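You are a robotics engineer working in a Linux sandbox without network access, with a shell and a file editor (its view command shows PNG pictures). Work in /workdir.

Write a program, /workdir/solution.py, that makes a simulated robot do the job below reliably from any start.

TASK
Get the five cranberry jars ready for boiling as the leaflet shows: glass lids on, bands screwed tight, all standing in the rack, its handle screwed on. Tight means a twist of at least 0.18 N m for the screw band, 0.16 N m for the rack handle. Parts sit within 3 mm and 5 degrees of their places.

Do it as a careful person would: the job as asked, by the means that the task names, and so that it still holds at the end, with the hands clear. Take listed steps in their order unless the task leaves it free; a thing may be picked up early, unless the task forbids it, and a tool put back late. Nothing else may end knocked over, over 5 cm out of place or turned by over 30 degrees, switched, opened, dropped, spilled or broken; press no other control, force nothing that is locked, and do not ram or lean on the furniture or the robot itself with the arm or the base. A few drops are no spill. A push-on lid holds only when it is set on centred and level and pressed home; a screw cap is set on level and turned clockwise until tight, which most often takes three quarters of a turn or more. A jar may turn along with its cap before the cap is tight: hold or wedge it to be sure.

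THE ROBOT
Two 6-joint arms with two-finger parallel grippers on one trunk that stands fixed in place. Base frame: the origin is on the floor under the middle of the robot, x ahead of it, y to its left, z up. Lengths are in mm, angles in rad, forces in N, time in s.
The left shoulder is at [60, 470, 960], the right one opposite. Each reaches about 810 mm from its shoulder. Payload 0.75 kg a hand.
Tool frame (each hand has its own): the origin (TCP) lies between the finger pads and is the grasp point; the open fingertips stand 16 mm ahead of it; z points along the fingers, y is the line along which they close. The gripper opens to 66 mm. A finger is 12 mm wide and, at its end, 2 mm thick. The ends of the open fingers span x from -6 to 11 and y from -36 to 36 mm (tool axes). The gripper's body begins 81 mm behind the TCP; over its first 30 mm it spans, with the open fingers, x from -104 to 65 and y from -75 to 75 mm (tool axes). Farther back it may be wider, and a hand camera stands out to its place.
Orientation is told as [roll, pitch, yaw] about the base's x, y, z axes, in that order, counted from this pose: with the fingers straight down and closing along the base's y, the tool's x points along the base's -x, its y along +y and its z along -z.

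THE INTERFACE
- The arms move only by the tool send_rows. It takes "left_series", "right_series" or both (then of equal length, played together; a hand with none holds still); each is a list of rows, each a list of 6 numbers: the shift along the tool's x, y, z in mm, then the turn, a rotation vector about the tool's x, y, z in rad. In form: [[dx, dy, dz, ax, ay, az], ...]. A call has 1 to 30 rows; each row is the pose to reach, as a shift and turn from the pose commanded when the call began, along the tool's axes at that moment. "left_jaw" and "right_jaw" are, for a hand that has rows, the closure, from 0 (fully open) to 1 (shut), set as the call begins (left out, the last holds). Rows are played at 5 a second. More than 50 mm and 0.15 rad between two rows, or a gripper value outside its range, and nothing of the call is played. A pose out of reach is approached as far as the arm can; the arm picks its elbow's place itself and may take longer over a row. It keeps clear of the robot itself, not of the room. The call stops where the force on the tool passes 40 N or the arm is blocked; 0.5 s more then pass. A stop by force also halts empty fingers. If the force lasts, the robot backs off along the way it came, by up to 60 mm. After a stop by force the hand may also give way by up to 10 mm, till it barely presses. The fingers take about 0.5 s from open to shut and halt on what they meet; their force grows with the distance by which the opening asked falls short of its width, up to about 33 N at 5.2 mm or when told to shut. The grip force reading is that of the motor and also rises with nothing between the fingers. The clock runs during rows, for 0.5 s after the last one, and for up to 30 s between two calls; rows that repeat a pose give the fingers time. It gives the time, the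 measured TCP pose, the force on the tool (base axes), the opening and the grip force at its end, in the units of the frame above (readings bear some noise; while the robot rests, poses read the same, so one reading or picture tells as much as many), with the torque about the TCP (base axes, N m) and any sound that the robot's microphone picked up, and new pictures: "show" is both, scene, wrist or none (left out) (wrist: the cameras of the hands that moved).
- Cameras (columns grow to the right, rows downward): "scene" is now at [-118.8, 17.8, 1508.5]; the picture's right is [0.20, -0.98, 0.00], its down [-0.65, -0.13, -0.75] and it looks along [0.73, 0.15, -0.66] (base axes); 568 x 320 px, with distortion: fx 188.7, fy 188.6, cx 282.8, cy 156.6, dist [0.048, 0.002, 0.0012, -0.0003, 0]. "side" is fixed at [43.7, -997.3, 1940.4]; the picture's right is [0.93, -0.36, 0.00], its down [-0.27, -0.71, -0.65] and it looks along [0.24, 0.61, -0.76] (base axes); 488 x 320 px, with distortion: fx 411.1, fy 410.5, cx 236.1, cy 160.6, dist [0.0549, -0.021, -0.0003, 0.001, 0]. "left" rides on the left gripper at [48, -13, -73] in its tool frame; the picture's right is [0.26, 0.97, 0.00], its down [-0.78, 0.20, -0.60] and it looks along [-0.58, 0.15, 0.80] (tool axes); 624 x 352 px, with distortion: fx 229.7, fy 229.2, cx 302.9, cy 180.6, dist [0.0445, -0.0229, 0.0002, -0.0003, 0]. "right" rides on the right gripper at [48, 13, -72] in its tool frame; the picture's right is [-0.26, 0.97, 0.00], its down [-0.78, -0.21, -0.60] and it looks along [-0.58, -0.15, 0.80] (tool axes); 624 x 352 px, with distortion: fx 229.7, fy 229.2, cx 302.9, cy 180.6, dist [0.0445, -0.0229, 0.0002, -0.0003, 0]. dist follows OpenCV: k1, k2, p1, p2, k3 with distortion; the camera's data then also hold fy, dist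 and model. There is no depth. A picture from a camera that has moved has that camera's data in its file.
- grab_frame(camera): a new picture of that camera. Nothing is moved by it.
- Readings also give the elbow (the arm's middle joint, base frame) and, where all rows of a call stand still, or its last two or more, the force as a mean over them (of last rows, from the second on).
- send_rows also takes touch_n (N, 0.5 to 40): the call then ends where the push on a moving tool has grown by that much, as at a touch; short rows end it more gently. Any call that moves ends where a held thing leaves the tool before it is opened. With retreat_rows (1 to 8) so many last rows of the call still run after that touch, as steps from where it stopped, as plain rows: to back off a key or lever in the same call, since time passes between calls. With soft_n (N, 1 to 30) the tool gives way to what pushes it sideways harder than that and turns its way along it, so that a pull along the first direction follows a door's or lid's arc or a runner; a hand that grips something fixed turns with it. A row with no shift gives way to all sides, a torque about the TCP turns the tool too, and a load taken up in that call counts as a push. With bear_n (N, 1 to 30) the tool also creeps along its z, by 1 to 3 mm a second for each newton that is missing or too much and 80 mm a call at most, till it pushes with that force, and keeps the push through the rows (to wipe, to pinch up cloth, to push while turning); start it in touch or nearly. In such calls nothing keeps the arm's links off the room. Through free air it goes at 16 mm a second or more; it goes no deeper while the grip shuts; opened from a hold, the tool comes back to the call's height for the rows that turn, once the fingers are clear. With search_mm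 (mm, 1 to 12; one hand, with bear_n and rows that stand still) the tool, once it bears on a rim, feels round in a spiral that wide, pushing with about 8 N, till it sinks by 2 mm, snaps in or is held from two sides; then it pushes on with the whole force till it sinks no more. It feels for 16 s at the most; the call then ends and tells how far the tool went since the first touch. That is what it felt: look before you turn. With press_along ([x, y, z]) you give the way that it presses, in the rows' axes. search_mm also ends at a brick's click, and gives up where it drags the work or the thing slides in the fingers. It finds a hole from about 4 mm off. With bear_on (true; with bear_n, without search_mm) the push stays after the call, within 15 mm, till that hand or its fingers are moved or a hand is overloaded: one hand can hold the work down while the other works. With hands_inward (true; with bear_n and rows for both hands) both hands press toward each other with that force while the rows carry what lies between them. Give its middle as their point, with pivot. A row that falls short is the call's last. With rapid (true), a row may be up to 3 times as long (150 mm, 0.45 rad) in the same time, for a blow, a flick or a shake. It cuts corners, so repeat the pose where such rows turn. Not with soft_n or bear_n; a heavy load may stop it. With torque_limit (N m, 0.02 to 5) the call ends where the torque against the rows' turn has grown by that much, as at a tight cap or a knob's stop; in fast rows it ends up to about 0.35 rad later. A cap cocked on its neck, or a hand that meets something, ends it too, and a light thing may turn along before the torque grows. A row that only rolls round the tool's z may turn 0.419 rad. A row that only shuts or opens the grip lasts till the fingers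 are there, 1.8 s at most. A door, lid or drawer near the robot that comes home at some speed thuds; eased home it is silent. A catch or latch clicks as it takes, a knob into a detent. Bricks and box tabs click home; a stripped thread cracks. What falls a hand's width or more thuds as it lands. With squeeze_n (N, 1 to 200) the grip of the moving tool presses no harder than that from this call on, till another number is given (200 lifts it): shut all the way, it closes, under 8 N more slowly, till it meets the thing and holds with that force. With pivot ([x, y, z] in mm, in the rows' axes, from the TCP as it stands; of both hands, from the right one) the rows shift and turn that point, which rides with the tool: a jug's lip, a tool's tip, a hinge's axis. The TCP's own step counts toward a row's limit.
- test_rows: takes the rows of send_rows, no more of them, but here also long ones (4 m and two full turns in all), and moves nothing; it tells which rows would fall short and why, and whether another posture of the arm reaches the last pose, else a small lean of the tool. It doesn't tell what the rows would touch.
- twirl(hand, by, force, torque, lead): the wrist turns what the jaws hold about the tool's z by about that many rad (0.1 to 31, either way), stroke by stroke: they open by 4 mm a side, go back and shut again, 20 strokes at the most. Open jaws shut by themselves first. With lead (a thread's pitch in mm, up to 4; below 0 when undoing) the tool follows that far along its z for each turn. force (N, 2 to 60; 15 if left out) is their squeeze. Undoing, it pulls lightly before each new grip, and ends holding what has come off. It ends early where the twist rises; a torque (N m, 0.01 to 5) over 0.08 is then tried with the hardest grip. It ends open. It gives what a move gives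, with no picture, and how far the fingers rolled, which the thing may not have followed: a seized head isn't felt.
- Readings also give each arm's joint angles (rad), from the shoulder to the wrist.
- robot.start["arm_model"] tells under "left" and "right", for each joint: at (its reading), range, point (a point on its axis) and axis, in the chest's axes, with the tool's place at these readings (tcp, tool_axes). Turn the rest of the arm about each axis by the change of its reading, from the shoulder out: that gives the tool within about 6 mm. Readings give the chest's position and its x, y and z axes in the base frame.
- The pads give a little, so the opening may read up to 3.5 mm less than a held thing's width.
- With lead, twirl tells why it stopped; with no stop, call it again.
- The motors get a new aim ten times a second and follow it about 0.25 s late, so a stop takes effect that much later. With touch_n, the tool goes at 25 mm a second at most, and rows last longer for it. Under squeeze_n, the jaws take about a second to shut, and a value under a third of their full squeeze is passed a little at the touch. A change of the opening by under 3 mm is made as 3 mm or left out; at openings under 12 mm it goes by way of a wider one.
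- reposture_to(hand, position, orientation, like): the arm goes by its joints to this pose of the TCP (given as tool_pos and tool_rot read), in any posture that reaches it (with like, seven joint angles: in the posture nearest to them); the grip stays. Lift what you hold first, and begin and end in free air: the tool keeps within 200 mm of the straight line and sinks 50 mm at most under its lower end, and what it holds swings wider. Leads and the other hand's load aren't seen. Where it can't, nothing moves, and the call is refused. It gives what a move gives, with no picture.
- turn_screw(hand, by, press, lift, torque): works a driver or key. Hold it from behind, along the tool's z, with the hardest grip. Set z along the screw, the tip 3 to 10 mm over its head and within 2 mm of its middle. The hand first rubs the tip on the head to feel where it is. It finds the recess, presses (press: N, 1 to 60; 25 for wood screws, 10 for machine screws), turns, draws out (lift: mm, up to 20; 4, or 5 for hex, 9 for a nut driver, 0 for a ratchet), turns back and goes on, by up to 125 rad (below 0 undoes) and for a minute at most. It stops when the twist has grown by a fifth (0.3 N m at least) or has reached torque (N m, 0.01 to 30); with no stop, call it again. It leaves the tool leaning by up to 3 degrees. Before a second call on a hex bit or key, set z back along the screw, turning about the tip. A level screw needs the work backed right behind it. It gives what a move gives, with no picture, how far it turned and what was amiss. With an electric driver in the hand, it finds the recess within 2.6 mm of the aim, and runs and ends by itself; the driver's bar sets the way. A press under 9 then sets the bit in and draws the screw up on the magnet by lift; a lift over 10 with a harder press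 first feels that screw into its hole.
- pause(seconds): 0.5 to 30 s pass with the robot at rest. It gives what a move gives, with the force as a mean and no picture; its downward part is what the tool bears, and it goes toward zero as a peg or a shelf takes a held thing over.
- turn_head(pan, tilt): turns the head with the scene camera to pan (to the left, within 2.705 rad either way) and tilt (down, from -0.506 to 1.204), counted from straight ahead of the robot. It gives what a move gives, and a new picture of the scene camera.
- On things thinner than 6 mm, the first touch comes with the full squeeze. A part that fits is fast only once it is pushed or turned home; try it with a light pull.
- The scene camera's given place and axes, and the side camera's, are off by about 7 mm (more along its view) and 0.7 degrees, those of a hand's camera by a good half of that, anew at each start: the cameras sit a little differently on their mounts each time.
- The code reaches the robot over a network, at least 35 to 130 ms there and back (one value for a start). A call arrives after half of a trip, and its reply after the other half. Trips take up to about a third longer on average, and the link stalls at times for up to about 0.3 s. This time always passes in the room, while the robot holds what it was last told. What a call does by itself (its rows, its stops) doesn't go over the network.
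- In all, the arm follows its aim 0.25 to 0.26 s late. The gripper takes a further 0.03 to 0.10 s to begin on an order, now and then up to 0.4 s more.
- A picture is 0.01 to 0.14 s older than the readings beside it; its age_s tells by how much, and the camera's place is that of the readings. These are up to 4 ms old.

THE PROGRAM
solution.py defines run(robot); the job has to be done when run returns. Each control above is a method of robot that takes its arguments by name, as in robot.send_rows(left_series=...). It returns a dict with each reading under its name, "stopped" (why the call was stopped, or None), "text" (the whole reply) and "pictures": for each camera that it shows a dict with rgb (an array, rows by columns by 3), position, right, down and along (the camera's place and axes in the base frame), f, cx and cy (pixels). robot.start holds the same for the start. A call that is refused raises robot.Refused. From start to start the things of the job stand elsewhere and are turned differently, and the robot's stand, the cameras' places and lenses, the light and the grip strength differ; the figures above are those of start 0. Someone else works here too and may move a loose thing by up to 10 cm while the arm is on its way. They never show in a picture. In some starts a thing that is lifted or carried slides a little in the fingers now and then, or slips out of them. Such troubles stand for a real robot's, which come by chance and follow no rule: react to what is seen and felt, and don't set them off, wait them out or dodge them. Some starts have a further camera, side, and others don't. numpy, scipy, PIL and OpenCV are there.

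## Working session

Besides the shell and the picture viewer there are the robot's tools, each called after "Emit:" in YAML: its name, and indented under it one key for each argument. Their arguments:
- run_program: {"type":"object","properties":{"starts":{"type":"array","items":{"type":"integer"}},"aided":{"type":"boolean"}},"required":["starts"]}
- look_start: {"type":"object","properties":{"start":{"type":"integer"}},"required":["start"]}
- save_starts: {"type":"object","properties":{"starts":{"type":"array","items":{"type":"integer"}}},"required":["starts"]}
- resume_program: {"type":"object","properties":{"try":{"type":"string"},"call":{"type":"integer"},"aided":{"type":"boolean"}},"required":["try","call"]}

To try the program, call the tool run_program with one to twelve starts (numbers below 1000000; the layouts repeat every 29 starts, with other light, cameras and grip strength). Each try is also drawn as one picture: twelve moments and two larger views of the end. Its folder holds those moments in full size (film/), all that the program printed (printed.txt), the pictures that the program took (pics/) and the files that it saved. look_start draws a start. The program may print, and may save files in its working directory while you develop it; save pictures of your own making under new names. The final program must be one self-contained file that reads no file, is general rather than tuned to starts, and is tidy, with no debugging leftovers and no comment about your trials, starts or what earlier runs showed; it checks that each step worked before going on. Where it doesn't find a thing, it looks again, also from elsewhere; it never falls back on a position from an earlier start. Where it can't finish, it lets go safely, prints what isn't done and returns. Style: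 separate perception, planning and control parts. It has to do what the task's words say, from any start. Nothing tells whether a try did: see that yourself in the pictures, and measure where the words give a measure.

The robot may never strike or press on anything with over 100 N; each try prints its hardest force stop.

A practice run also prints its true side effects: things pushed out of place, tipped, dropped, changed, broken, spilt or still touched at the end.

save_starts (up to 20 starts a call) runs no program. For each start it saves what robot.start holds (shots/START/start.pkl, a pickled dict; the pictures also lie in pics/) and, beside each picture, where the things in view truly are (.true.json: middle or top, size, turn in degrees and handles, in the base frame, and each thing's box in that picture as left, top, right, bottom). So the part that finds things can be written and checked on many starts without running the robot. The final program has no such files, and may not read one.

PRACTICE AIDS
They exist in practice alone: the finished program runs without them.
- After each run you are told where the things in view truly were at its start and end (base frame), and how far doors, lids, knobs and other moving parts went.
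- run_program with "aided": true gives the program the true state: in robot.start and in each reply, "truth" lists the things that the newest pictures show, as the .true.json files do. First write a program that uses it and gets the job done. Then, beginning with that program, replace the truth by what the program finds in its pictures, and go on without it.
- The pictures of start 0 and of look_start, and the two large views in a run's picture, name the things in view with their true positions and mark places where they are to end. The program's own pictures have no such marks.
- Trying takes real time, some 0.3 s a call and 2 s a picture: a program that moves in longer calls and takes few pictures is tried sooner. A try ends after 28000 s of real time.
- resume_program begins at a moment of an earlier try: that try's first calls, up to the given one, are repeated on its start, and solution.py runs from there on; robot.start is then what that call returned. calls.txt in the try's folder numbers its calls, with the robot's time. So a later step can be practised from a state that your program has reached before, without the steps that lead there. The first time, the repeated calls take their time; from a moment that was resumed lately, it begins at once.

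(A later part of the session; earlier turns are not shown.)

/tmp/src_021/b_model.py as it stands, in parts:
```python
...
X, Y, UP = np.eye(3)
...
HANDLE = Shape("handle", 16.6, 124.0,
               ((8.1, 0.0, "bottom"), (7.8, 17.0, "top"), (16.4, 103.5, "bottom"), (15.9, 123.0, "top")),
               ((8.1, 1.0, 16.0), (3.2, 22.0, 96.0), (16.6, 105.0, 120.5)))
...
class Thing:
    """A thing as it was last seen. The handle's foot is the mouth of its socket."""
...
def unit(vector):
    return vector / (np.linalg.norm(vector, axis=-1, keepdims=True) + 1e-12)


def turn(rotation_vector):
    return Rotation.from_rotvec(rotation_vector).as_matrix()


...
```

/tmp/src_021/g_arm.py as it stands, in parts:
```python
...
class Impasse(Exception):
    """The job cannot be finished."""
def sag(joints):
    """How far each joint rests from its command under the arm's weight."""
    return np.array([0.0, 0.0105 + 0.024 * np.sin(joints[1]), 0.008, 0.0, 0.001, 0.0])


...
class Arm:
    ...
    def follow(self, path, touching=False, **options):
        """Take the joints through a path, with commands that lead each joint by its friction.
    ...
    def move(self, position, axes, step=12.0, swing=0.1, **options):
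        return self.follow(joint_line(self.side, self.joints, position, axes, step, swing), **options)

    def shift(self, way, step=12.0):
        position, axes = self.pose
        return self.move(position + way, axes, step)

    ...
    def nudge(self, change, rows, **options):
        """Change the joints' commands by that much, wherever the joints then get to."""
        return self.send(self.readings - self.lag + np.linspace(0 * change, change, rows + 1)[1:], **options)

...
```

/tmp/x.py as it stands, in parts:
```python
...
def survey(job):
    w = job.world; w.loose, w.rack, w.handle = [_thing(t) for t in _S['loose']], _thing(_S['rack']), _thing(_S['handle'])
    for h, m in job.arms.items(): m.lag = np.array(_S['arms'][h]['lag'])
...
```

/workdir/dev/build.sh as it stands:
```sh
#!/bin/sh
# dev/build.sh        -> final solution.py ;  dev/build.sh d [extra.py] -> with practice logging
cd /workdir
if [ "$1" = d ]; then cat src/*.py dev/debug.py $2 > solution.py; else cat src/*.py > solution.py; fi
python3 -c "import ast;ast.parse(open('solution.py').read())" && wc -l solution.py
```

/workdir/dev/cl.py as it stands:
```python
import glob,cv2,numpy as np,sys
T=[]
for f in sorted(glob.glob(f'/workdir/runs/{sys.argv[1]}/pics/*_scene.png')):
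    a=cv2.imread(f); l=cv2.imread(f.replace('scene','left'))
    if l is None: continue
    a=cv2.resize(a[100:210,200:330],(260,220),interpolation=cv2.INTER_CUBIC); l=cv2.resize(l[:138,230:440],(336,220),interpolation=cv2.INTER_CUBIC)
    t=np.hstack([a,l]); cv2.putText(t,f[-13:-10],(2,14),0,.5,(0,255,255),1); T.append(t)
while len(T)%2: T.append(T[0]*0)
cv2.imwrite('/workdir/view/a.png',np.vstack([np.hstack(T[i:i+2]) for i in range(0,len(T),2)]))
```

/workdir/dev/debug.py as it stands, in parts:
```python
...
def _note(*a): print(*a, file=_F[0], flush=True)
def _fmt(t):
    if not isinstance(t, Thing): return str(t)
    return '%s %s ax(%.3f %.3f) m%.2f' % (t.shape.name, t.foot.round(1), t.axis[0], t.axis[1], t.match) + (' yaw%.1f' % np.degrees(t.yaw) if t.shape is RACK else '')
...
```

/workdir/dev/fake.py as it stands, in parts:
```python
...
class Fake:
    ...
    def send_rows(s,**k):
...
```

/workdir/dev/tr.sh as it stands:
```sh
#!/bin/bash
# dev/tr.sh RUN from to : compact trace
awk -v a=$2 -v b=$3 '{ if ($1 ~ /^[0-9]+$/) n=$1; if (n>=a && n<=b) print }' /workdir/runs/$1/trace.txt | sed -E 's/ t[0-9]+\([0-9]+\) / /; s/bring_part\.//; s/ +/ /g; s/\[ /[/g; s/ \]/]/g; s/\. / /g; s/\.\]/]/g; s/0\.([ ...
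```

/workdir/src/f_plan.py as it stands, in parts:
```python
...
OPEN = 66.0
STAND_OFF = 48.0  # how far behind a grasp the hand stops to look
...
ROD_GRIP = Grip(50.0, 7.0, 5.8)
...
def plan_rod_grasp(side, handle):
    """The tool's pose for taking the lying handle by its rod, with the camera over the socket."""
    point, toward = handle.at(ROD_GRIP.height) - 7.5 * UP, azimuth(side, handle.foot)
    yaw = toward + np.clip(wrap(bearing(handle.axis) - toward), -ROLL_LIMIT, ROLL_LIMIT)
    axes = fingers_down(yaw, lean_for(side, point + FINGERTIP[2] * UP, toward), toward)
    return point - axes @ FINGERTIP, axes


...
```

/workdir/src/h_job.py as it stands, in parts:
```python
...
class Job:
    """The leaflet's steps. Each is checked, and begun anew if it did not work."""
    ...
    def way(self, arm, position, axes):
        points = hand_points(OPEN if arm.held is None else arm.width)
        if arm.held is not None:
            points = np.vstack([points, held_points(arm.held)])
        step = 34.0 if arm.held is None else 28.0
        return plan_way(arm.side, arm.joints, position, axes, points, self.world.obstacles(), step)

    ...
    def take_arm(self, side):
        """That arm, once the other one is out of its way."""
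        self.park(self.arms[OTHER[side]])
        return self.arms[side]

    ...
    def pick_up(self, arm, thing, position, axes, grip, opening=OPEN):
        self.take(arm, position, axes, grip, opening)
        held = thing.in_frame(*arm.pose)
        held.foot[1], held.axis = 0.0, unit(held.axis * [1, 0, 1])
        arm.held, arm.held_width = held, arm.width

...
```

View /workdir/view/a.png

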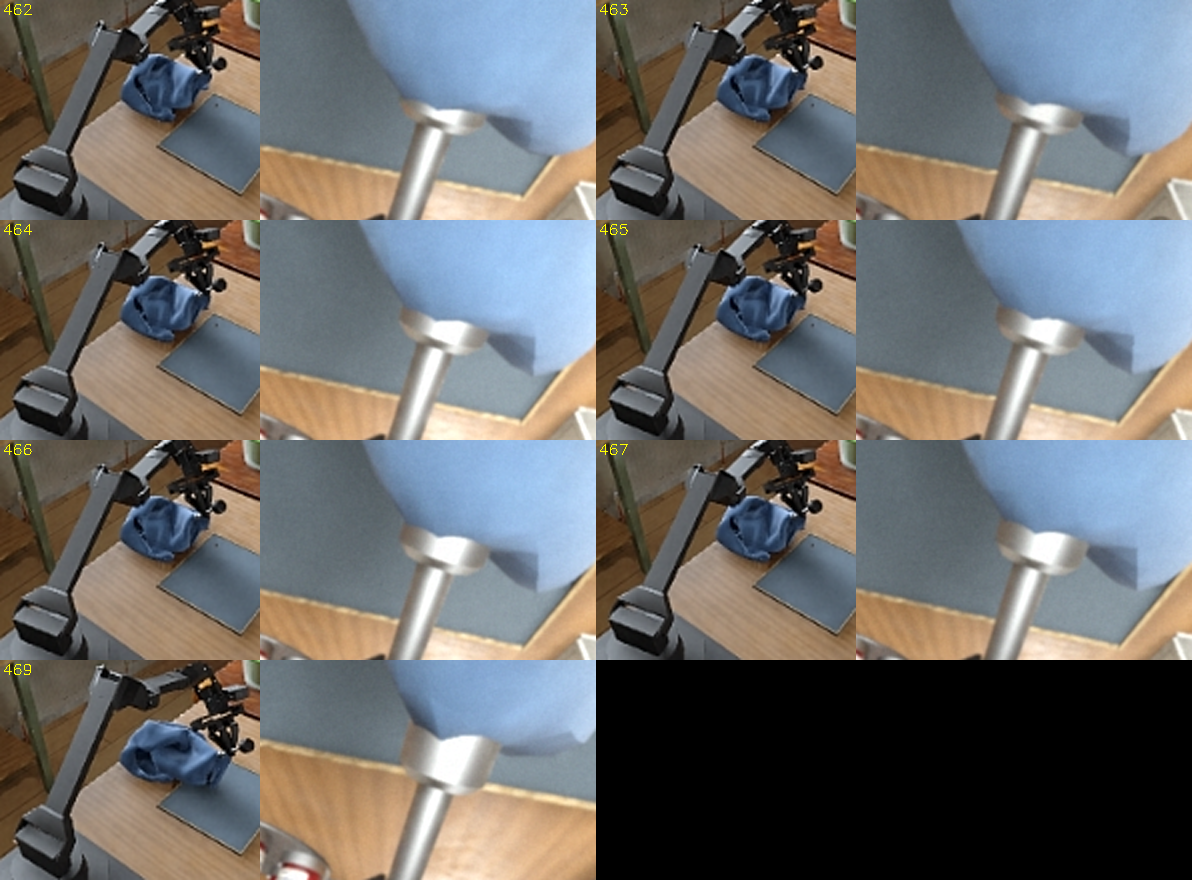

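```bash
cd /workdir
cat src/d_find.py src/e_world.py
```

```text
# ======================================================================================
# Perception: finding things, and the errors of the joints
# ======================================================================================

CELL = 2.0  # size of a cell in the maps of the workspace
JOINT_ERROR = np.array([0.015, 0.01, 0.012, 0.035, 0.02, 0.04])  # typical lasting errors of the readings
JOINT_SCATTER = np.array([0.001, 0.001, 0.001, 0.002, 0.002, 0.002])  # and what differs from pose to pose
MAP_SIZE = tuple(((WORKSPACE[1] - WORKSPACE[0]) / CELL).astype(int))


def vote_map(camera, edges, shape, height, blur=3.0):
    """For each cell, about the share of a shape's circles that shows with its foot there."""
    rays, onward, weights = edges
    votes, length = np.zeros(np.prod(MAP_SIZE)), 0.0
    for radius, z, part in shape.rings:
        points = camera.hit(rays, height + z)
        steps = camera.hit(onward, height + z) - points
        worth = weights * np.minimum(np.linalg.norm(steps, axis=1), 5.0)
        across = np.cross(unit(steps), UP)
        for outward in (across, -across):
            centres = points - radius * outward
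            near = ((camera.position - centres) * outward).sum(1) > 0
            cells = np.round((centres[:, :2] - WORKSPACE[0]) / CELL).astype(int)
            valid = ((cells >= 0) & (cells < MAP_SIZE)).all(1) & ((part == "all") | (near != (part == "far")))
            votes += np.bincount(np.ravel_multi_index(cells[valid].T, MAP_SIZE), worth[valid], len(votes))
        length += np.pi * radius * (2 if part == "all" else 1)
    return ndimage.gaussian_filter(votes.reshape(MAP_SIZE), blur / CELL) * 2 * np.pi * (blur / CELL) ** 2 / length


def peaks(scores, least, most):
    """The cells that score best within their surroundings, best first."""
    cells = np.argwhere((scores == ndimage.maximum_filter(scores, 15)) & (scores > least))
    return cells[np.argsort(-scores[tuple(cells.T)])[:most]]


def cell_point(cell, height):
    return np.r_[WORKSPACE[0] + CELL * cell, height]


def surface_colours(view, thing, rings, blocks=()):
    """The colours that a view shows along circles on a thing (given like a shape's rings)."""
    camera = view.camera
    points = outline(Thing(Shape("probe", 0, 0, rings, ()), thing.foot, thing.axis), camera.position, 2.5)[0]
    return sample(view.colour, camera.project(points[view.shows(points, blocks)]))


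def disc(height, radii=(5.0, 10.0, 15.0)):
    return [(radius, height, "all") for radius in radii]


def share_of(test, colours):
    return test(*colours.T).sum() / (len(colours) + 3)


def cranberry(red, green, blue):
    return (red - green > 0.25 * (red + green + 10)) & (blue > 0.8 * green)


def golden(red, green, blue):
    return (green - blue > 0.33 * (green + 10)) & (red > 0.95 * green) & (red < 1.55 * green)


def pale(*channels):
    return (np.min(channels, axis=0) > 70) & (np.ptp(channels, axis=0) < 0.33 * np.max(channels, axis=0))


def black(*channels):
    brightest = np.max(channels, axis=0)
    return np.clip((130 - brightest) / 70, 0, 1) * np.clip(2.5 - 7 * np.ptp(channels, axis=0) / (brightest + 25), 0, 1)


def steely(*channels):
    brightest = np.max(channels, axis=0)
    return np.clip(brightest / 130, 0, 1) * np.clip(1.6 - 7 * np.ptp(channels, axis=0) / (brightest + 25), 0, 1)


def looks_right(view, thing):
    """Whether outline and colours suit a thing that is expected there. Level faces may show only glare."""
    if thing is None:
        return False
    shape = thing.shape
    if shape is JAR:
        rings = disc(54.0, (8.0, 16.0)) + [(27.0, 17.0, "facing"), (27.0, 38.0, "facing")]
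        return thing.match > 0.36 and share_of(cranberry, surface_colours(view, thing, rings)) > 0.1
    if shape is BAND:
        rings = disc(shape.height, (23.0,)) + [(28.2, 7.0, "facing"), (28.2, 14.0, "facing")]
        return thing.match > 0.5 and share_of(golden, surface_colours(view, thing, rings)) > 0.15
    if shape is LID:
        middle, rim = (surface_colours(view, thing, rings) for rings in (disc(shape.height), disc(shape.height, (21.0,))))
        on_jar = thing.foot[2] > TRAY + JAR.height / 2  # glass on glass gives only a faint edge
        return thing.match > (0.25 if on_jar else 0.36) and share_of(pale, middle) > 0.6 and share_of(golden, rim) < 0.2
    return thing.match > 0.35


def unmistakable(view, thing):
    """The stricter test for a thing that turns up in a search."""
    if not looks_right(view, thing):
        return False
    if thing.shape is LID:
        greys = surface_colours(view, thing, disc(LID.height, (5.0, 10.0, 15.0, 20.0))).mean(1)
        return thing.match > 0.62 and np.percentile(np.abs(greys / np.median(greys) - 1), 80) < 0.07
    return thing.shape is JAR or thing.match > 0.66


def detect(view, shapes, looseness=1.0):
    """All things of these shapes that one view shows standing on the table or the trays."""
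    camera, edges, found = view.camera, view.edge_rays(), []
    for shape in shapes:
        for cell in peaks(vote_map(camera, edges, shape, TRAY), 0.17 if shape is JAR else 0.3, 12):
            fit = track([view], Thing(shape, cell_point(cell, TRAY)), spread([3, 3, 6 * looseness], 0.025 * looseness),
                        blurs=(2,), least=0.5)
            if unmistakable(view, fit):
                found.append(fit)
    found.sort(key=lambda thing: -thing.match)
    return [thing for i, thing in enumerate(found) if all(gap(thing.foot, other.foot) > 30 for other in found[:i])]


def find_rack(view, stages, looseness=1.0):
    """The rack, where a rim shows together with what its five wells hold; else None."""
    camera, edges = view.camera, view.edge_rays()
    votes = {stage: np.minimum(vote_map(camera, edges, STAGES[stage][0], TABLE + STAGES[stage][1], 4.0), 0.5)
             for stage in set(stages)}
    racks = [Thing(RACK, np.zeros(3), yaw=yaw, stages=stages)
             for yaw in np.arange(0, np.pi * (2 if len(votes) > 1 else 0.4), 0.07)]
    scores = np.array([sum(np.roll(votes[stage], -np.round(rack.part(well).foot[:2] / CELL).astype(int), (0, 1))
                           for well, stage in enumerate(stages)) for rack in racks])
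    fits = [track([view], replace(racks[scores[:, cell[0], cell[1]].argmax()], foot=cell_point(cell, TABLE)),
                  spread([4, 4, 8 * looseness], 0.03 * looseness, 0.05), least=0.5)
            for cell in peaks(scores.max(0) + vote_map(camera, edges, RACK, TABLE, 5.0), 0.6, 2)]
    return max((fit for fit in fits if looks_right(view, fit)), key=lambda fit: fit.match, default=None)


def black_spots(views, height, blocks):
    """Places at a height that the views show black from near by."""
    cells = np.indices(MAP_SIZE)[:, ::2, ::2]
    points = np.c_[WORKSPACE[0] + CELL * cells.reshape(2, -1).T, np.full(cells[0].size, height)]
    total, count = np.zeros(len(points)), np.full(len(points), 0.7)
    for view in views:
        seen = view.shows(points, blocks) & view.near(points)
        total[seen] += black(*sample(view.colour, view.camera.project(points[seen])).T)
        count += seen
    scores = ndimage.gaussian_filter((total / count).reshape(cells[0].shape), 3.5 / CELL)
    return [cell_point(2 * cell, height) for cell in peaks(scores, 0.15, 7)]


def rod_scores(views, knobs, axes, blocks):
    """For each pose of the handle, how far the pictures' edges run along its rod."""
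    rods = knobs[..., None, :] - np.linspace(18, 104, 16)[:, None] * axes[..., None, :]
    total, count = np.zeros(knobs.shape[:-1]), 6.0
    for view in views:
        pixels = view.camera.project(rods)
        normals = unit(pixels[..., -1:, ::-1] - pixels[..., :1, ::-1]) * [1, -1]
        seen = view.shows(rods.reshape(-1, 3), blocks).reshape(rods.shape[:-1])
        total, count = total + (view.agreement(pixels, normals, 2) * seen).sum(-1), count + seen.sum(-1)
    return total / count


def fit_handle(views, guess, modes, blocks=()):
    """The handle as the views show it near a guess; None if they do not. As its edges are faint, its colours count too."""
    views, best = [view for view in views if view.near(guess.at(KNOB))], replace(guess, match=0.0)
    for _ in range(3):
        fit = track(views, best, modes, blocks=blocks, least=0.4)
        if fit is None or fit.match < max(best.match, 0.22):
            break
        best = fit
    if best.match == 0:
        return None
    for test, radius, heights in ((steely, 2.0, range(4, 92, 5)), (black, 10.0, (106, 112, 118))):
        rings = [(radius, height, "all") for height in heights]
        best.match += 0.2 * share_of(test, np.vstack([surface_colours(view, best, rings, blocks) for view in views]))
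    return best if best.match > 0.62 else None


def find_handle(views, others, expected):
    """The handle, standing on its peg or lying: a black knob from which a rod leads to a socket."""
    guesses = [] if expected is None else [expected]
    guesses += [Thing(HANDLE, spot - KNOB * UP) for spot in black_spots(views, TRAY + KNOB, others)]
    axes = np.array([[unit(heading(angle) + 0.06 * UP)] * 7 for angle in np.arange(0, 2 * np.pi, 0.05)])
    aside = np.cross(axes, UP) * np.linspace(-10, 10, 7)[:, None]
    for spot in black_spots(views, TRAY + HANDLE.radius, others):
        scores = rod_scores([view for view in views if view.near(spot)], spot + aside, axes, others)
        guesses += [Thing(HANDLE, spot + aside[i, j] - KNOB * axes[i, j], axes[i, j]) for i, j in peaks(scores, 0.1, 3)]
    fits = [fit_handle(views, guess, spread([4, 4, 2], 0.03, 0.03), others) for guess in guesses]
    return max((fit for fit in fits if fit is not None), key=lambda fit: fit.match, default=None)


Fix = namedtuple("Fix", "view shape height local")  # a thing's top: its true height, and where a camera saw it


def fixes_of(view, thing):
    camera = view.camera
    parts, floor = ([thing.part(well) for well in range(5)], TABLE) if thing.shape is RACK else ([thing], TRAY)
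    return [Fix(view, part.shape, floor + part.shape.height, (part.at(part.shape.height) - camera.position) @ camera.axes)
            for part in parts]


def calibrate_joints(calibrations, fixes):
    """Find the joints' errors for which all views agree on where things are, and on their heights.

    Gives the number of pairs of sightings that then agree.
    """
    views = list(dict.fromkeys(fix.view for fix in fixes))
    owner = np.array([views.index(fix.view) for fix in fixes])
    kinds = np.array([fix.shape.name for fix in fixes])
    first, second = np.nonzero((kinds[:, None] == kinds) & (owner[:, None] < owner))
    spreads = np.r_[JOINT_ERROR, JOINT_ERROR, np.tile(JOINT_SCATTER, len(views))]
    errors = np.zeros((2 + len(views), 6))  # of both arms, then what each single view adds
    for width in np.repeat((22, 14, 8, 5, 3), 3):
        points, slopes, depths = [], np.zeros((len(fixes), 3, *errors.shape)), []
        for i, fix in enumerate(fixes):
            calibration, own = fix.view.calibration, 2 + owner[i]
            arm, joints = SIDES.index(calibration.side), fix.view.joints + errors[own]
            camera = calibration.camera(joints)
            ray = camera.axes @ fix.local
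            point = camera.hit(ray, fix.height)
            motion = jacobian(calibration.side, joints + calibration.offsets, point)
            motion[:2] -= np.outer(ray[:2] / ray[2], motion[2])
            slopes[i, :, arm] = slopes[i, :, own] = motion
            points.append([point[0], point[1], camera.position[2] + ray[2] - fix.height])
            depths.append([-ray[2], np.linalg.norm(ray)])
        points, slopes, (drop, distance) = np.array(points), slopes.reshape(len(fixes), 3, -1), np.array(depths).T
        noise = 0.3 + 0.0015 * distance ** 2 / drop
        apart, variance = (points[first] - points[second])[:, :2], noise[first] ** 2 + noise[second] ** 2
        alike = np.exp(-(apart ** 2).sum(1) / (2 * (width ** 2 + 2 * variance)))
        company = np.bincount(np.r_[first, second], np.r_[alike, alike], len(fixes))
        weights = np.r_[np.repeat(2 * alike / (variance + 0.1 * width ** 2) / (1 + company[first]), 2),
                        1 / ((0.025 * drop) ** 2 + points[:, 2] ** 2)]
        rows = np.vstack([(slopes[first] - slopes[second])[:, :2].reshape(-1, errors.size), slopes[:, 2]])
        pull = rows.T * weights
        errors -= np.linalg.solve(pull @ rows + np.diag(spreads ** -2.0),
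                                  pull @ np.r_[apart.ravel(), points[:, 2]] + errors.ravel() / spreads ** 2).reshape(-1, 6)
        for calibration, offsets in zip(calibrations, errors):
            calibration.offsets = offsets.copy()
    return int((alike > 0.5).sum())


class World:
    """What is known of the things: the loose parts, the handle, and the rack with its contents."""

    def __init__(self):
        self.loose, self.handle, self.rack = [], None, None
        self.excess = {side: [0.0] for side in SIDES}  # by how much each arm measured the jars in the rack too high

    def floor(self, side):
        """The height that the table has under the rack, as that arm measures it."""
        return TABLE + np.mean(self.excess[side])

    def rack_for(self, side):
        """The rack, standing level at the height that suits that arm."""
        return replace(self.rack, foot=self.rack.foot * FLAT + self.floor(side) * UP, axis=UP)

    def survey(self, views):
        """Calibrate both arms on these views, and take in the things on which several agree."""
        fixes = [fix for view in views for thing in detect(view, (JAR, LID, BAND)) + [find_rack(view, (EMPTY,) * 5)]
                 if thing is not None for fix in fixes_of(view, thing)]
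        calibrations = {view.calibration.side: view.calibration for view in views}
        calibrate_joints([calibrations[side] for side in SIDES], fixes)
        racks = [find_rack(view, (EMPTY,) * 5, 0.3) for view in dict.fromkeys(fix.view for fix in fixes if fix.shape is WELL)]
        self.rack = max((rack for rack in racks if rack is not None), key=lambda rack: rack.match, default=None)
        places = [fix.view.camera.hit(fix.view.camera.axes @ fix.local, fix.height) for fix in fixes]
        groups = [(fix.shape, [there for other, there in zip(fixes, places) if other.shape is fix.shape and gap(here, there) < 8])
                  for fix, here in zip(fixes, places) if fix.shape is not WELL]
        for shape, group in sorted(groups, key=lambda entry: -len(entry[1])):
            foot = np.mean(group, axis=0) * FLAT + TRAY * UP
            if len(group) > 1 and not self.on_rack(foot) and all(gap(foot, thing.foot) > 35 for thing in self.loose):
                self.loose.append(Thing(shape, foot))
        self.seek_handle(views)

    def on_rack(self, point):
        return self.rack is not None and gap(point, self.rack.foot) < RACK.radius

    def jars(self, but=None):
        """All jars, as they may hide other things."""
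        return [thing for thing in self.loose if thing.shape is JAR and thing is not but] + (self.rack.jars() if self.rack else [])

    def seek_handle(self, views):
        self.handle = find_handle(views, self.loose + (self.rack.jars() if self.rack else []), self.handle)
        return self.handle

    def notice(self, view):
        """Take in the loose parts that a view shows from near by."""
        for thing in detect(view, (JAR, LID, BAND), 0.6):
            if self.on_rack(thing.foot) or not view.near(thing.foot):
                continue
            known = next((other for other in self.loose if gap(other.foot, thing.foot) < 35), None)
            if known is None and view.shows(thing.at(thing.shape.height)[None], self.jars())[0]:
                self.loose.append(Thing(thing.shape, thing.foot * FLAT + TRAY * UP))
            elif known is not None and known.shape is thing.shape and gap(known.foot, thing.foot) > 8:
                known.foot = thing.foot * FLAT + TRAY * UP

    def measure(self, view, thing):
        """A loose part as a close view shows it, standing on tray or table; None if it is gone."""
        blocks = self.jars(but=thing)
        fit = track([view], thing, spread([4, 4, 4], 0.015), blocks=blocks, least=0.4)
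        if not looks_right(view, fit):
            return None
        floor = min((TABLE, TRAY), key=lambda height: abs(height - fit.foot[2]))
        if abs(fit.foot[2] - floor) > 5:
            return fit
        top = view.camera.hit(fit.at(thing.shape.height) - view.camera.position, floor + thing.shape.height)
        return track([view], Thing(thing.shape, top - thing.shape.height * UP), spread([1, 1, 0]), (), blocks)

    def follow_rack(self, view):
        """Update the rack's place from a view; False if the view does not show it."""
        fit = track([view], self.rack_for(view.calibration.side), spread([3, 3, 1.1], 0.006, 0.03), least=0.12)
        if not looks_right(view, fit):
            fit = find_rack(view, self.rack.stages, 0.3)
        self.rack = fit or self.rack
        return fit is not None

    def advance(self, well, stage):
        self.rack.stages = self.rack.stages[:well] + (stage,) + self.rack.stages[well + 1:]

    def obstacles(self, but=None):
        """Upright cylinders (x, y, radius, top) round all things but one, or all but one well."""
        things = [thing for thing in self.loose if thing is not but]
        if self.rack is not None:
            things += [self.rack.part(well) for well in range(5) if well != but]
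        cylinders = [[*thing.foot[:2], max(thing.shape.radius, 27), thing.foot[2] + thing.shape.height] for thing in things]
        if self.handle is not None and self.handle is not but:
            cylinders += [[*self.handle.at(z)[:2], radius, self.handle.at(z)[2] + radius]
                          for z, radius in ((10, 12), (35, 10), (55, 10), (80, 10), (KNOB, 19))]
        return np.array(cylinders).reshape(-1, 4)

    def measure_part(self, view, well, stage, modes):
        """The uppermost part that a well holds at a stage, as a view shows it; None if it does not."""
        side = view.calibration.side
        fit = track([view], self.rack_for(side).part(well, stage), modes, (3, 1.5), self.rack.jars(but=well), least=0.4)
        if not looks_right(view, fit):
            return None
        excess = fit.foot[2] - TABLE - STAGES[stage][1]
        if stage == FILLED and abs(excess) < 5:
            self.excess[side].append(excess)
        return fit

    def measure_seat(self, view, well, stage):
        """Where the part of a stage has to sit, from what a view shows below it; None if it does not."""
        if stage == FILLED:
            below = self.rack.part(well) if self.follow_rack(view) else None
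        else:
            below = self.measure_part(view, well, stage - 1, spread([2.5, 2.5, 1.3 if stage == COVERED else 0.5]))
        return None if below is None else below.foot * FLAT + (self.floor(view.calibration.side) + STAGES[stage][1]) * UP


def measure_held(views, held):
    """A thing in the hand as the views show it. The pads keep it in their middle, but it may slide and pivot."""
    modes = np.diag([2.5, 0.5, 2.0, 0.012, 0.04, 0.0])[:5]
    fit = track(views, held, modes, in_hand=True, least=0.25)
    return fit if fit is not None and fit.match > 0.3 else held


def measure_offered(view, handle, pinch, hinge):
    """The handle that the other hand holds out. It may have slid, and pivoted about the line between that hand's pads."""
    pivot = np.r_[np.cross(hinge, handle.at(HANDLE.height) - pinch), hinge]
    modes = np.vstack([spread([2.0, 2.0, 2.0], 0.01, 0.01), 0.08 * pivot, np.r_[3 * handle.axis, 0, 0, 0]])
    fit = track([view], handle, modes)
    return fit if fit is not None and fit.match > 0.25 else handle


def sits_right(part, seat):
    """Whether a part that was seen stands level on its seat."""
    return part is not None and gap(part.foot, seat) < 4.5 and -5.5 < part.foot[2] - seat[2] < 3.5 and part.axis[2] > np.cos(0.1)
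```

```bash
cd /workdir; cat > /tmp/x1.py <<'E'

def work(job):
    job.survey()
    r = job.arms['left'].robot.r
    arm = job.take_arm('left')
    handle = Thing(HANDLE, np.array([640.6, 545.1, 763.5]), unit(np.array([-.303, -.953, 0.02])))
    position, axes = plan_rod_grasp('left', handle)
    r.turn_head(pan=0.65, tilt=0.75)
    arm.follow(job.way(arm, position - STAND_OFF * axes[:, 2], axes), opening=OPEN)
    job.pick_up(arm, handle, *plan_rod_grasp('left', handle), ROD_GRIP, 32.0)
    _note('held', _fmt(arm.held))
    def pic(n=1): arm.nudge(np.zeros(6), n, show='both')
    position, axes = arm.pose
    arm.shift(60 * UP, step=8.0)
    across = unit(np.cross(handle.axis, UP))
    tilted = turn(0.9 * across) @ axes
    arm.move(position + 230 * UP - 40 * handle.axis, tilted, swing=0.13); pic()
    for k in range(7):
        arm.nudge(np.zeros(6), 30); pic(30)
    raise Impasse('end of test')
Job.work = work
Job.leave = lambda job: None
E
cat /tmp/res87.py /tmp/x1.py > /tmp/x.py; dev/build.sh d /tmp/x.py
```

```text
1876 solution.py
```

Emit:
resume_program:
  try: "021_start87"
  call: 401

```text
start 87: the program ran to its end; ended at 853 s after 24 calls; force stops 0; side effects: pj handle is still touched; picture: runs/025_start87/film.png
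truly, at the start (base frame, mm): preserving rack middle [563.0, 93.0, 756.0], turned -86.0 degrees; cranberry jar middle [623.0, 375.0, 785.0], turned -90.0 degrees; glass sealing lid middle [623.0, -89.0, 757.0], turned -90.0 degrees; cranberry jar middle [623.0, 289.0, 785.0], turned -90.0 degrees; glass sealing lid middle [623.0, -175.0, 757.0], turned -90.0 degrees; cranberry jar middle [535.0, 461.0, 785.0], turned -90.0 degrees; glass sealing lid middle [623.0, -261.0, 757.0], turned -90.0 degrees; cranberry jar middle [535.0, 375.0, 785.0], turned -90.0 degrees; glass sealing lid middle [547.0, -131.0, 757.0], turned -156.0 degrees; cranberry jar middle [535.0, 289.0, 785.0], turned -90.0 degrees; glass sealing lid middle [517.0, -243.0, 757.0], turned 75.0 degrees; screw band middle [435.0, 423.0, 761.0], turned 34.0 degrees; screw band middle [447.0, 289.0, 761.0], turned -90.0 degrees; screw band middle [447.0, -89.0, 761.0], turned -90.0 degrees; screw band middle [447.0, -175.0, 761.0], turned -90.0 degrees; screw band middle [447.0, -261.0, 761.0], turned -90.0 degrees
truly, at the end (base frame, mm): preserving rack middle [314.0, 10.0, 756.0], turned -85.0 degrees; cranberry jar middle [385.0, 14.0, 783.0], turned -167.0 degrees; glass sealing lid middle [252.0, 47.0, 817.0], turned 121.0 degrees; cranberry jar middle [341.0, -56.0, 783.0], turned 99.0 degrees; glass sealing lid middle [384.0, 14.0, 817.0], turned -145.0 degrees; cranberry jar middle [330.0, 78.0, 783.0], turned 95.0 degrees; glass sealing lid middle [329.0, 77.0, 817.0], turned 163.0 degrees; cranberry jar middle [252.0, 48.0, 783.0], turned 130.0 degrees; glass sealing lid middle [259.0, -39.0, 817.0], turned -146.0 degrees; cranberry jar middle [260.0, -38.0, 783.0], turned -141.0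 degrees; glass sealing lid middle [341.0, -56.0, 817.0], turned -40.0 degrees; screw band middle [385.0, 14.0, 816.0], turned -123.0 degrees; screw band middle [330.0, 78.0, 816.0], turned -3.0 degrees; screw band middle [260.0, -38.0, 816.0], turned 176.0 degrees; screw band middle [341.0, -56.0, 816.0], turned 47.0 degrees; screw band middle [252.0, 48.0, 816.0], turned 110.0 degrees
Stopping, as end of test
Not done: 1 handle to screw on
```

```bash
cd /workdir; sh dev/tr.sh 025_start87 0 40 | cut -c1-200 | tail -22; python3 dev/cl.py 025_start87 2>/dev/null
```

```text
 lower off [-2.2 -0.1 -0.5]
6 l pick_up.take.grip [624.3 497.5 756.3] z(-.013 .000) F [-7 -0 3] Tz .03 w 5.0 
held handle [54.1 0 7.8] ax(-1.000 .000) m.00
7 l shift.move [624.7 497.5 815.9] z(-.019 -.001) F [0 -0 -4] Tz .05 w 5.0 
8 l move [556.8 498.5 971.5] z(-.242 -.738) F [4 1 -1] Tz 0.0 w 5.0 
9 l pic [557 498.4 972] z(-.240 -.739) F [-0 -0 -4] Tz .05 w 5.0 PIC 
10 l [557 499 973.5] z(-.238 -.738) F [1 1 -3] Tz .01 w 5.0 
11 l pic [557.3 499.4 974.9] z(-.236 -.739) F [2 1 -2] Tz .04 w 5.0 PIC 
12 l [557.2 499.6 976] z(-.235 -.738) F [2 1 -2] Tz .02 w 5.0 
13 l pic [557.1 499.9 976.8] z(-.232 -.738) F [2 1 -1] Tz -.02 w 5.0 PIC 
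14 l [557.1 500.2 977.5] z(-.232 -.738) F [3 0 -2] Tz .04 w 5.0 
15 l pic [557 500.3 978] z(-.231 -.737) F [1 2 -2] Tz .01 w 5.0 PIC 
16 l [557 500.2 978.4] z(-.231 -.738) F [2 0 -1] Tz -.02 w 4.6 
17 l pic [556.9 500.3 978.8] z(-.230 -.738) F [2 0 -2] Tz 0.0 w 4.6 PIC 
18 l [556.9 500.4 979] z(-.230 -.738) F [0 0 -2] Tz -.01 w 4.6 
19 l pic [556.9 500.4 979.3] z(-.230 -.738) F [1 0 -1] Tz 0.0 w 4.6 PIC 
20 l [556.9 500.5 979.5] z(-.227 -.738) F [1 0 -2] Tz .02 w 4.6 
21 l pic [556.8 500.4 979.8] z(-.227 -.738) F [0 1 -1] Tz .02 w 4.6 PIC 
22 l [556.8 500.5 980] z(-.227 -.738) F [1 1 -2] Tz -.01 w 4.6 
23 l pic [556.8 500.5 980.1] z(-.229 -.737) F [1 -0 -2] Tz .02 w 4.6 PIC 
!! Stopping, as end of test
!! Not done: 1 handle to screw on
```

View /workdir/view/a.png

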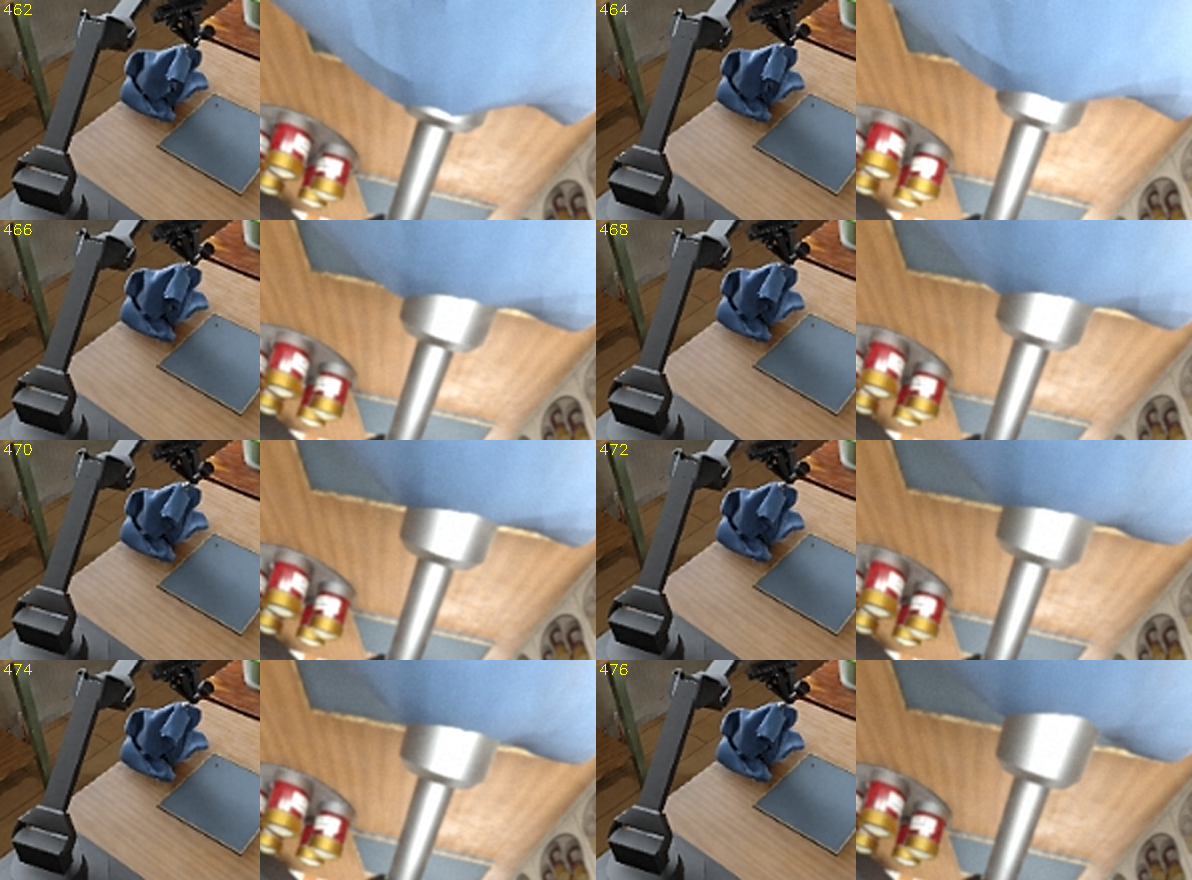

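```bash
cd /workdir; cat > /tmp/x1.py <<'E'

def work(job):
    job.survey()
    r = job.arms['left'].robot.r
    arm = job.take_arm('left')
    handle = Thing(HANDLE, np.array([640.6, 545.1, 763.5]), unit(np.array([-.303, -.953, 0.02])))
    position, axes = plan_rod_grasp('left', handle)
    r.turn_head(pan=0.65, tilt=0.75)
    arm.follow(job.way(arm, position - STAND_OFF * axes[:, 2], axes), opening=OPEN)
    job.pick_up(arm, handle, *plan_rod_grasp('left', handle), ROD_GRIP, 32.0)
    def pic(n=1): arm.nudge(np.zeros(6), n, show='both')
    position, axes = arm.pose
    arm.shift(60 * UP, step=8.0)
    across = unit(np.cross(handle.axis, UP))
    tilted = turn(0.8 * across) @ axes
    p2 = position + 150 * UP + 10 * handle.axis
    arm.move(p2, tilted, swing=0.13); pic()
    # jerks along the axis
    rows = []
    for k in range(3): rows += [[-110, 0, 0, 0, 0, 0]] * 2 + [[-70, 0, 0, 0, 0, 0], [-30, 0, 0, 0, 0, 0], [10, 0, 0, 0, 0, 0], [30, 0, 0, 0, 0, 0], [30, 0, 0, 0, 0, 0]]
    rows = [[30, 0, 0, 0, 0, 0]] + rows + [[0] * 6] * 2
    try:
        rep = r.send_rows(left_series=rows, rapid=True); arm.state.update(rep); _note('jerk', rep['stopped'], rep['left_grip_width'])
        if rep['stopped']: arm.lag = 0.3 * sag(arm.readings)
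    except r.Refused as e: _note(e)
    arm.move(p2, tilted); pic()
    # big twists about the handle's axis
    ax = tilted @ arm.held.axis
    for a in (1.0, -1.0, 1.0, -1.0, 0.0):
        arm.move(p2, turn(a * ax) @ tilted, swing=0.13)
    pic()
    # swings in the vertical plane, about the socket
    foot = p2 + tilted @ arm.held.foot
    for a in (1.3, 0.0, 1.3, 0.0, 0.8):
        t = turn(a * across) @ axes
        arm.move(foot - t @ arm.held.foot, t, swing=0.13, step=20.0)
    pic()
    # to and fro
    for d in (70, -120, 70, -120, 0):
        arm.move(p2 + d * handle.axis, tilted, step=25.0)
    pic()
    for k in range(3):
        arm.nudge(np.zeros(6), 30); pic(30)
    raise Impasse('end of test')
Job.work = work
Job.leave = lambda job: None
E
cat /tmp/res87.py /tmp/x1.py > /tmp/x.py; dev/build.sh d /tmp/x.py
```

```text
1900 solution.py
```

Emit:
resume_program:
  try: "021_start87"
  call: 401

```text
start 87: the program ran to its end; ended at 777 s after 18 calls; force stops 0; side effects: pj handle is still touched; picture: runs/026_start87/film.png
truly, at the start (base frame, mm): preserving rack middle [563.0, 93.0, 756.0], turned -86.0 degrees; cranberry jar middle [623.0, 375.0, 785.0], turned -90.0 degrees; glass sealing lid middle [623.0, -89.0, 757.0], turned -90.0 degrees; cranberry jar middle [623.0, 289.0, 785.0], turned -90.0 degrees; glass sealing lid middle [623.0, -175.0, 757.0], turned -90.0 degrees; cranberry jar middle [535.0, 461.0, 785.0], turned -90.0 degrees; glass sealing lid middle [623.0, -261.0, 757.0], turned -90.0 degrees; cranberry jar middle [535.0, 375.0, 785.0], turned -90.0 degrees; glass sealing lid middle [547.0, -131.0, 757.0], turned -156.0 degrees; cranberry jar middle [535.0, 289.0, 785.0], turned -90.0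 degrees; glass sealing lid middle [517.0, -243.0, 757.0], turned 75.0 degrees; screw band middle [435.0, 423.0, 761.0], turned 34.0 degrees; screw band middle [447.0, 289.0, 761.0], turned -90.0 degrees; screw band middle [447.0, -89.0, 761.0], turned -90.0 degrees; screw band middle [447.0, -175.0, 761.0], turned -90.0 degrees; screw band middle [447.0, -261.0, 761.0], turned -90.0 degrees
truly, at the end (base frame, mm): preserving rack middle [314.0, 10.0, 756.0], turned -85.0 degrees; cranberry jar middle [385.0, 14.0, 783.0], turned -167.0 degrees; glass sealing lid middle [252.0, 47.0, 817.0], turned 121.0 degrees; cranberry jar middle [341.0, -56.0, 783.0], turned 99.0 degrees; glass sealing lid middle [384.0, 14.0, 817.0], turned -145.0 degrees; cranberry jar middle [330.0, 78.0, 783.0], turned 95.0 degrees; glass sealing lid middle [329.0, 77.0, 817.0], turned 163.0 degrees; cranberry jar middle [252.0, 48.0, 783.0], turned 130.0 degrees; glass sealing lid middle [259.0, -39.0, 817.0], turned -146.0 degrees; cranberry jar middle [260.0, -38.0, 783.0], turned -141.0 degrees; glass sealing lid middle [341.0, -56.0, 817.0], turned -40.0 degrees; screw band middle [385.0, 14.0, 816.0], turned -123.0 degrees; screw band middle [330.0, 78.0, 816.0], turned -3.0 degrees; screw band middle [260.0, -38.0, 816.0], turned 176.0 degrees; screw band middle [341.0, -56.0, 816.0], turned 47.0 degrees; screw band middle [252.0, 48.0, 816.0], turned 110.0 degrees
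Stopping, as row 1 steps farther than a row can; nothing moved
Not done: 1 handle to screw on
```

```bash
cd /workdir; sh dev/tr.sh 026_start87 0 40 | cut -c1-200 | tail -14; python3 dev/cl.py 026_start87 2>/dev/null
```

```text
 lower off [-2.2 0 -0.4]
7 l pick_up.take.grip [625.8 497.5 756.2] z(-.004 .002) F [5 0 6] Tz -.04 w 5.9 
8 l shift.move [625.3 497.7 815] z(-.012 .000) F [0 0 -3] Tz .07 w 5.0 
9 l move [587.5 470.8 901.5] z(-.211 -.671) F [-4 -2 -1] Tz -.02 w 5.0 
10 l pic [587.5 470.4 901.7] z(-.211 -.673) F [-4 -0 -1] Tz -.01 w 5.0 PIC 
jerk None 5.0
11 l move [587.5 469.3 917.7] z(-.198 -.673) F [1 1 -4] Tz .01 w 5.0 
12 l pic [587.3 468.7 918.2] z(-.200 -.673) F [-0 0 -3] Tz 0.0 w 5.0 PIC 
13 l move [631.4 476.2 914.6] z(.678 -.626) F [5 2 -3] Tz -.09 w 5.0 
14 l move [535.1 461.3 897.1] z(-.507 -.530) F [4 2 -0] Tz .03 w 5.0 
15 l move [528.6 461.6 890] z(-.534 -.525) F [9 2 -1] Tz .02 w 5.0 
REFUSED move row 1 steps farther than a row can; nothing moved
!! Stopping, as row 1 steps farther than a row can; nothing moved
!! Not done: 1 handle to screw on
```

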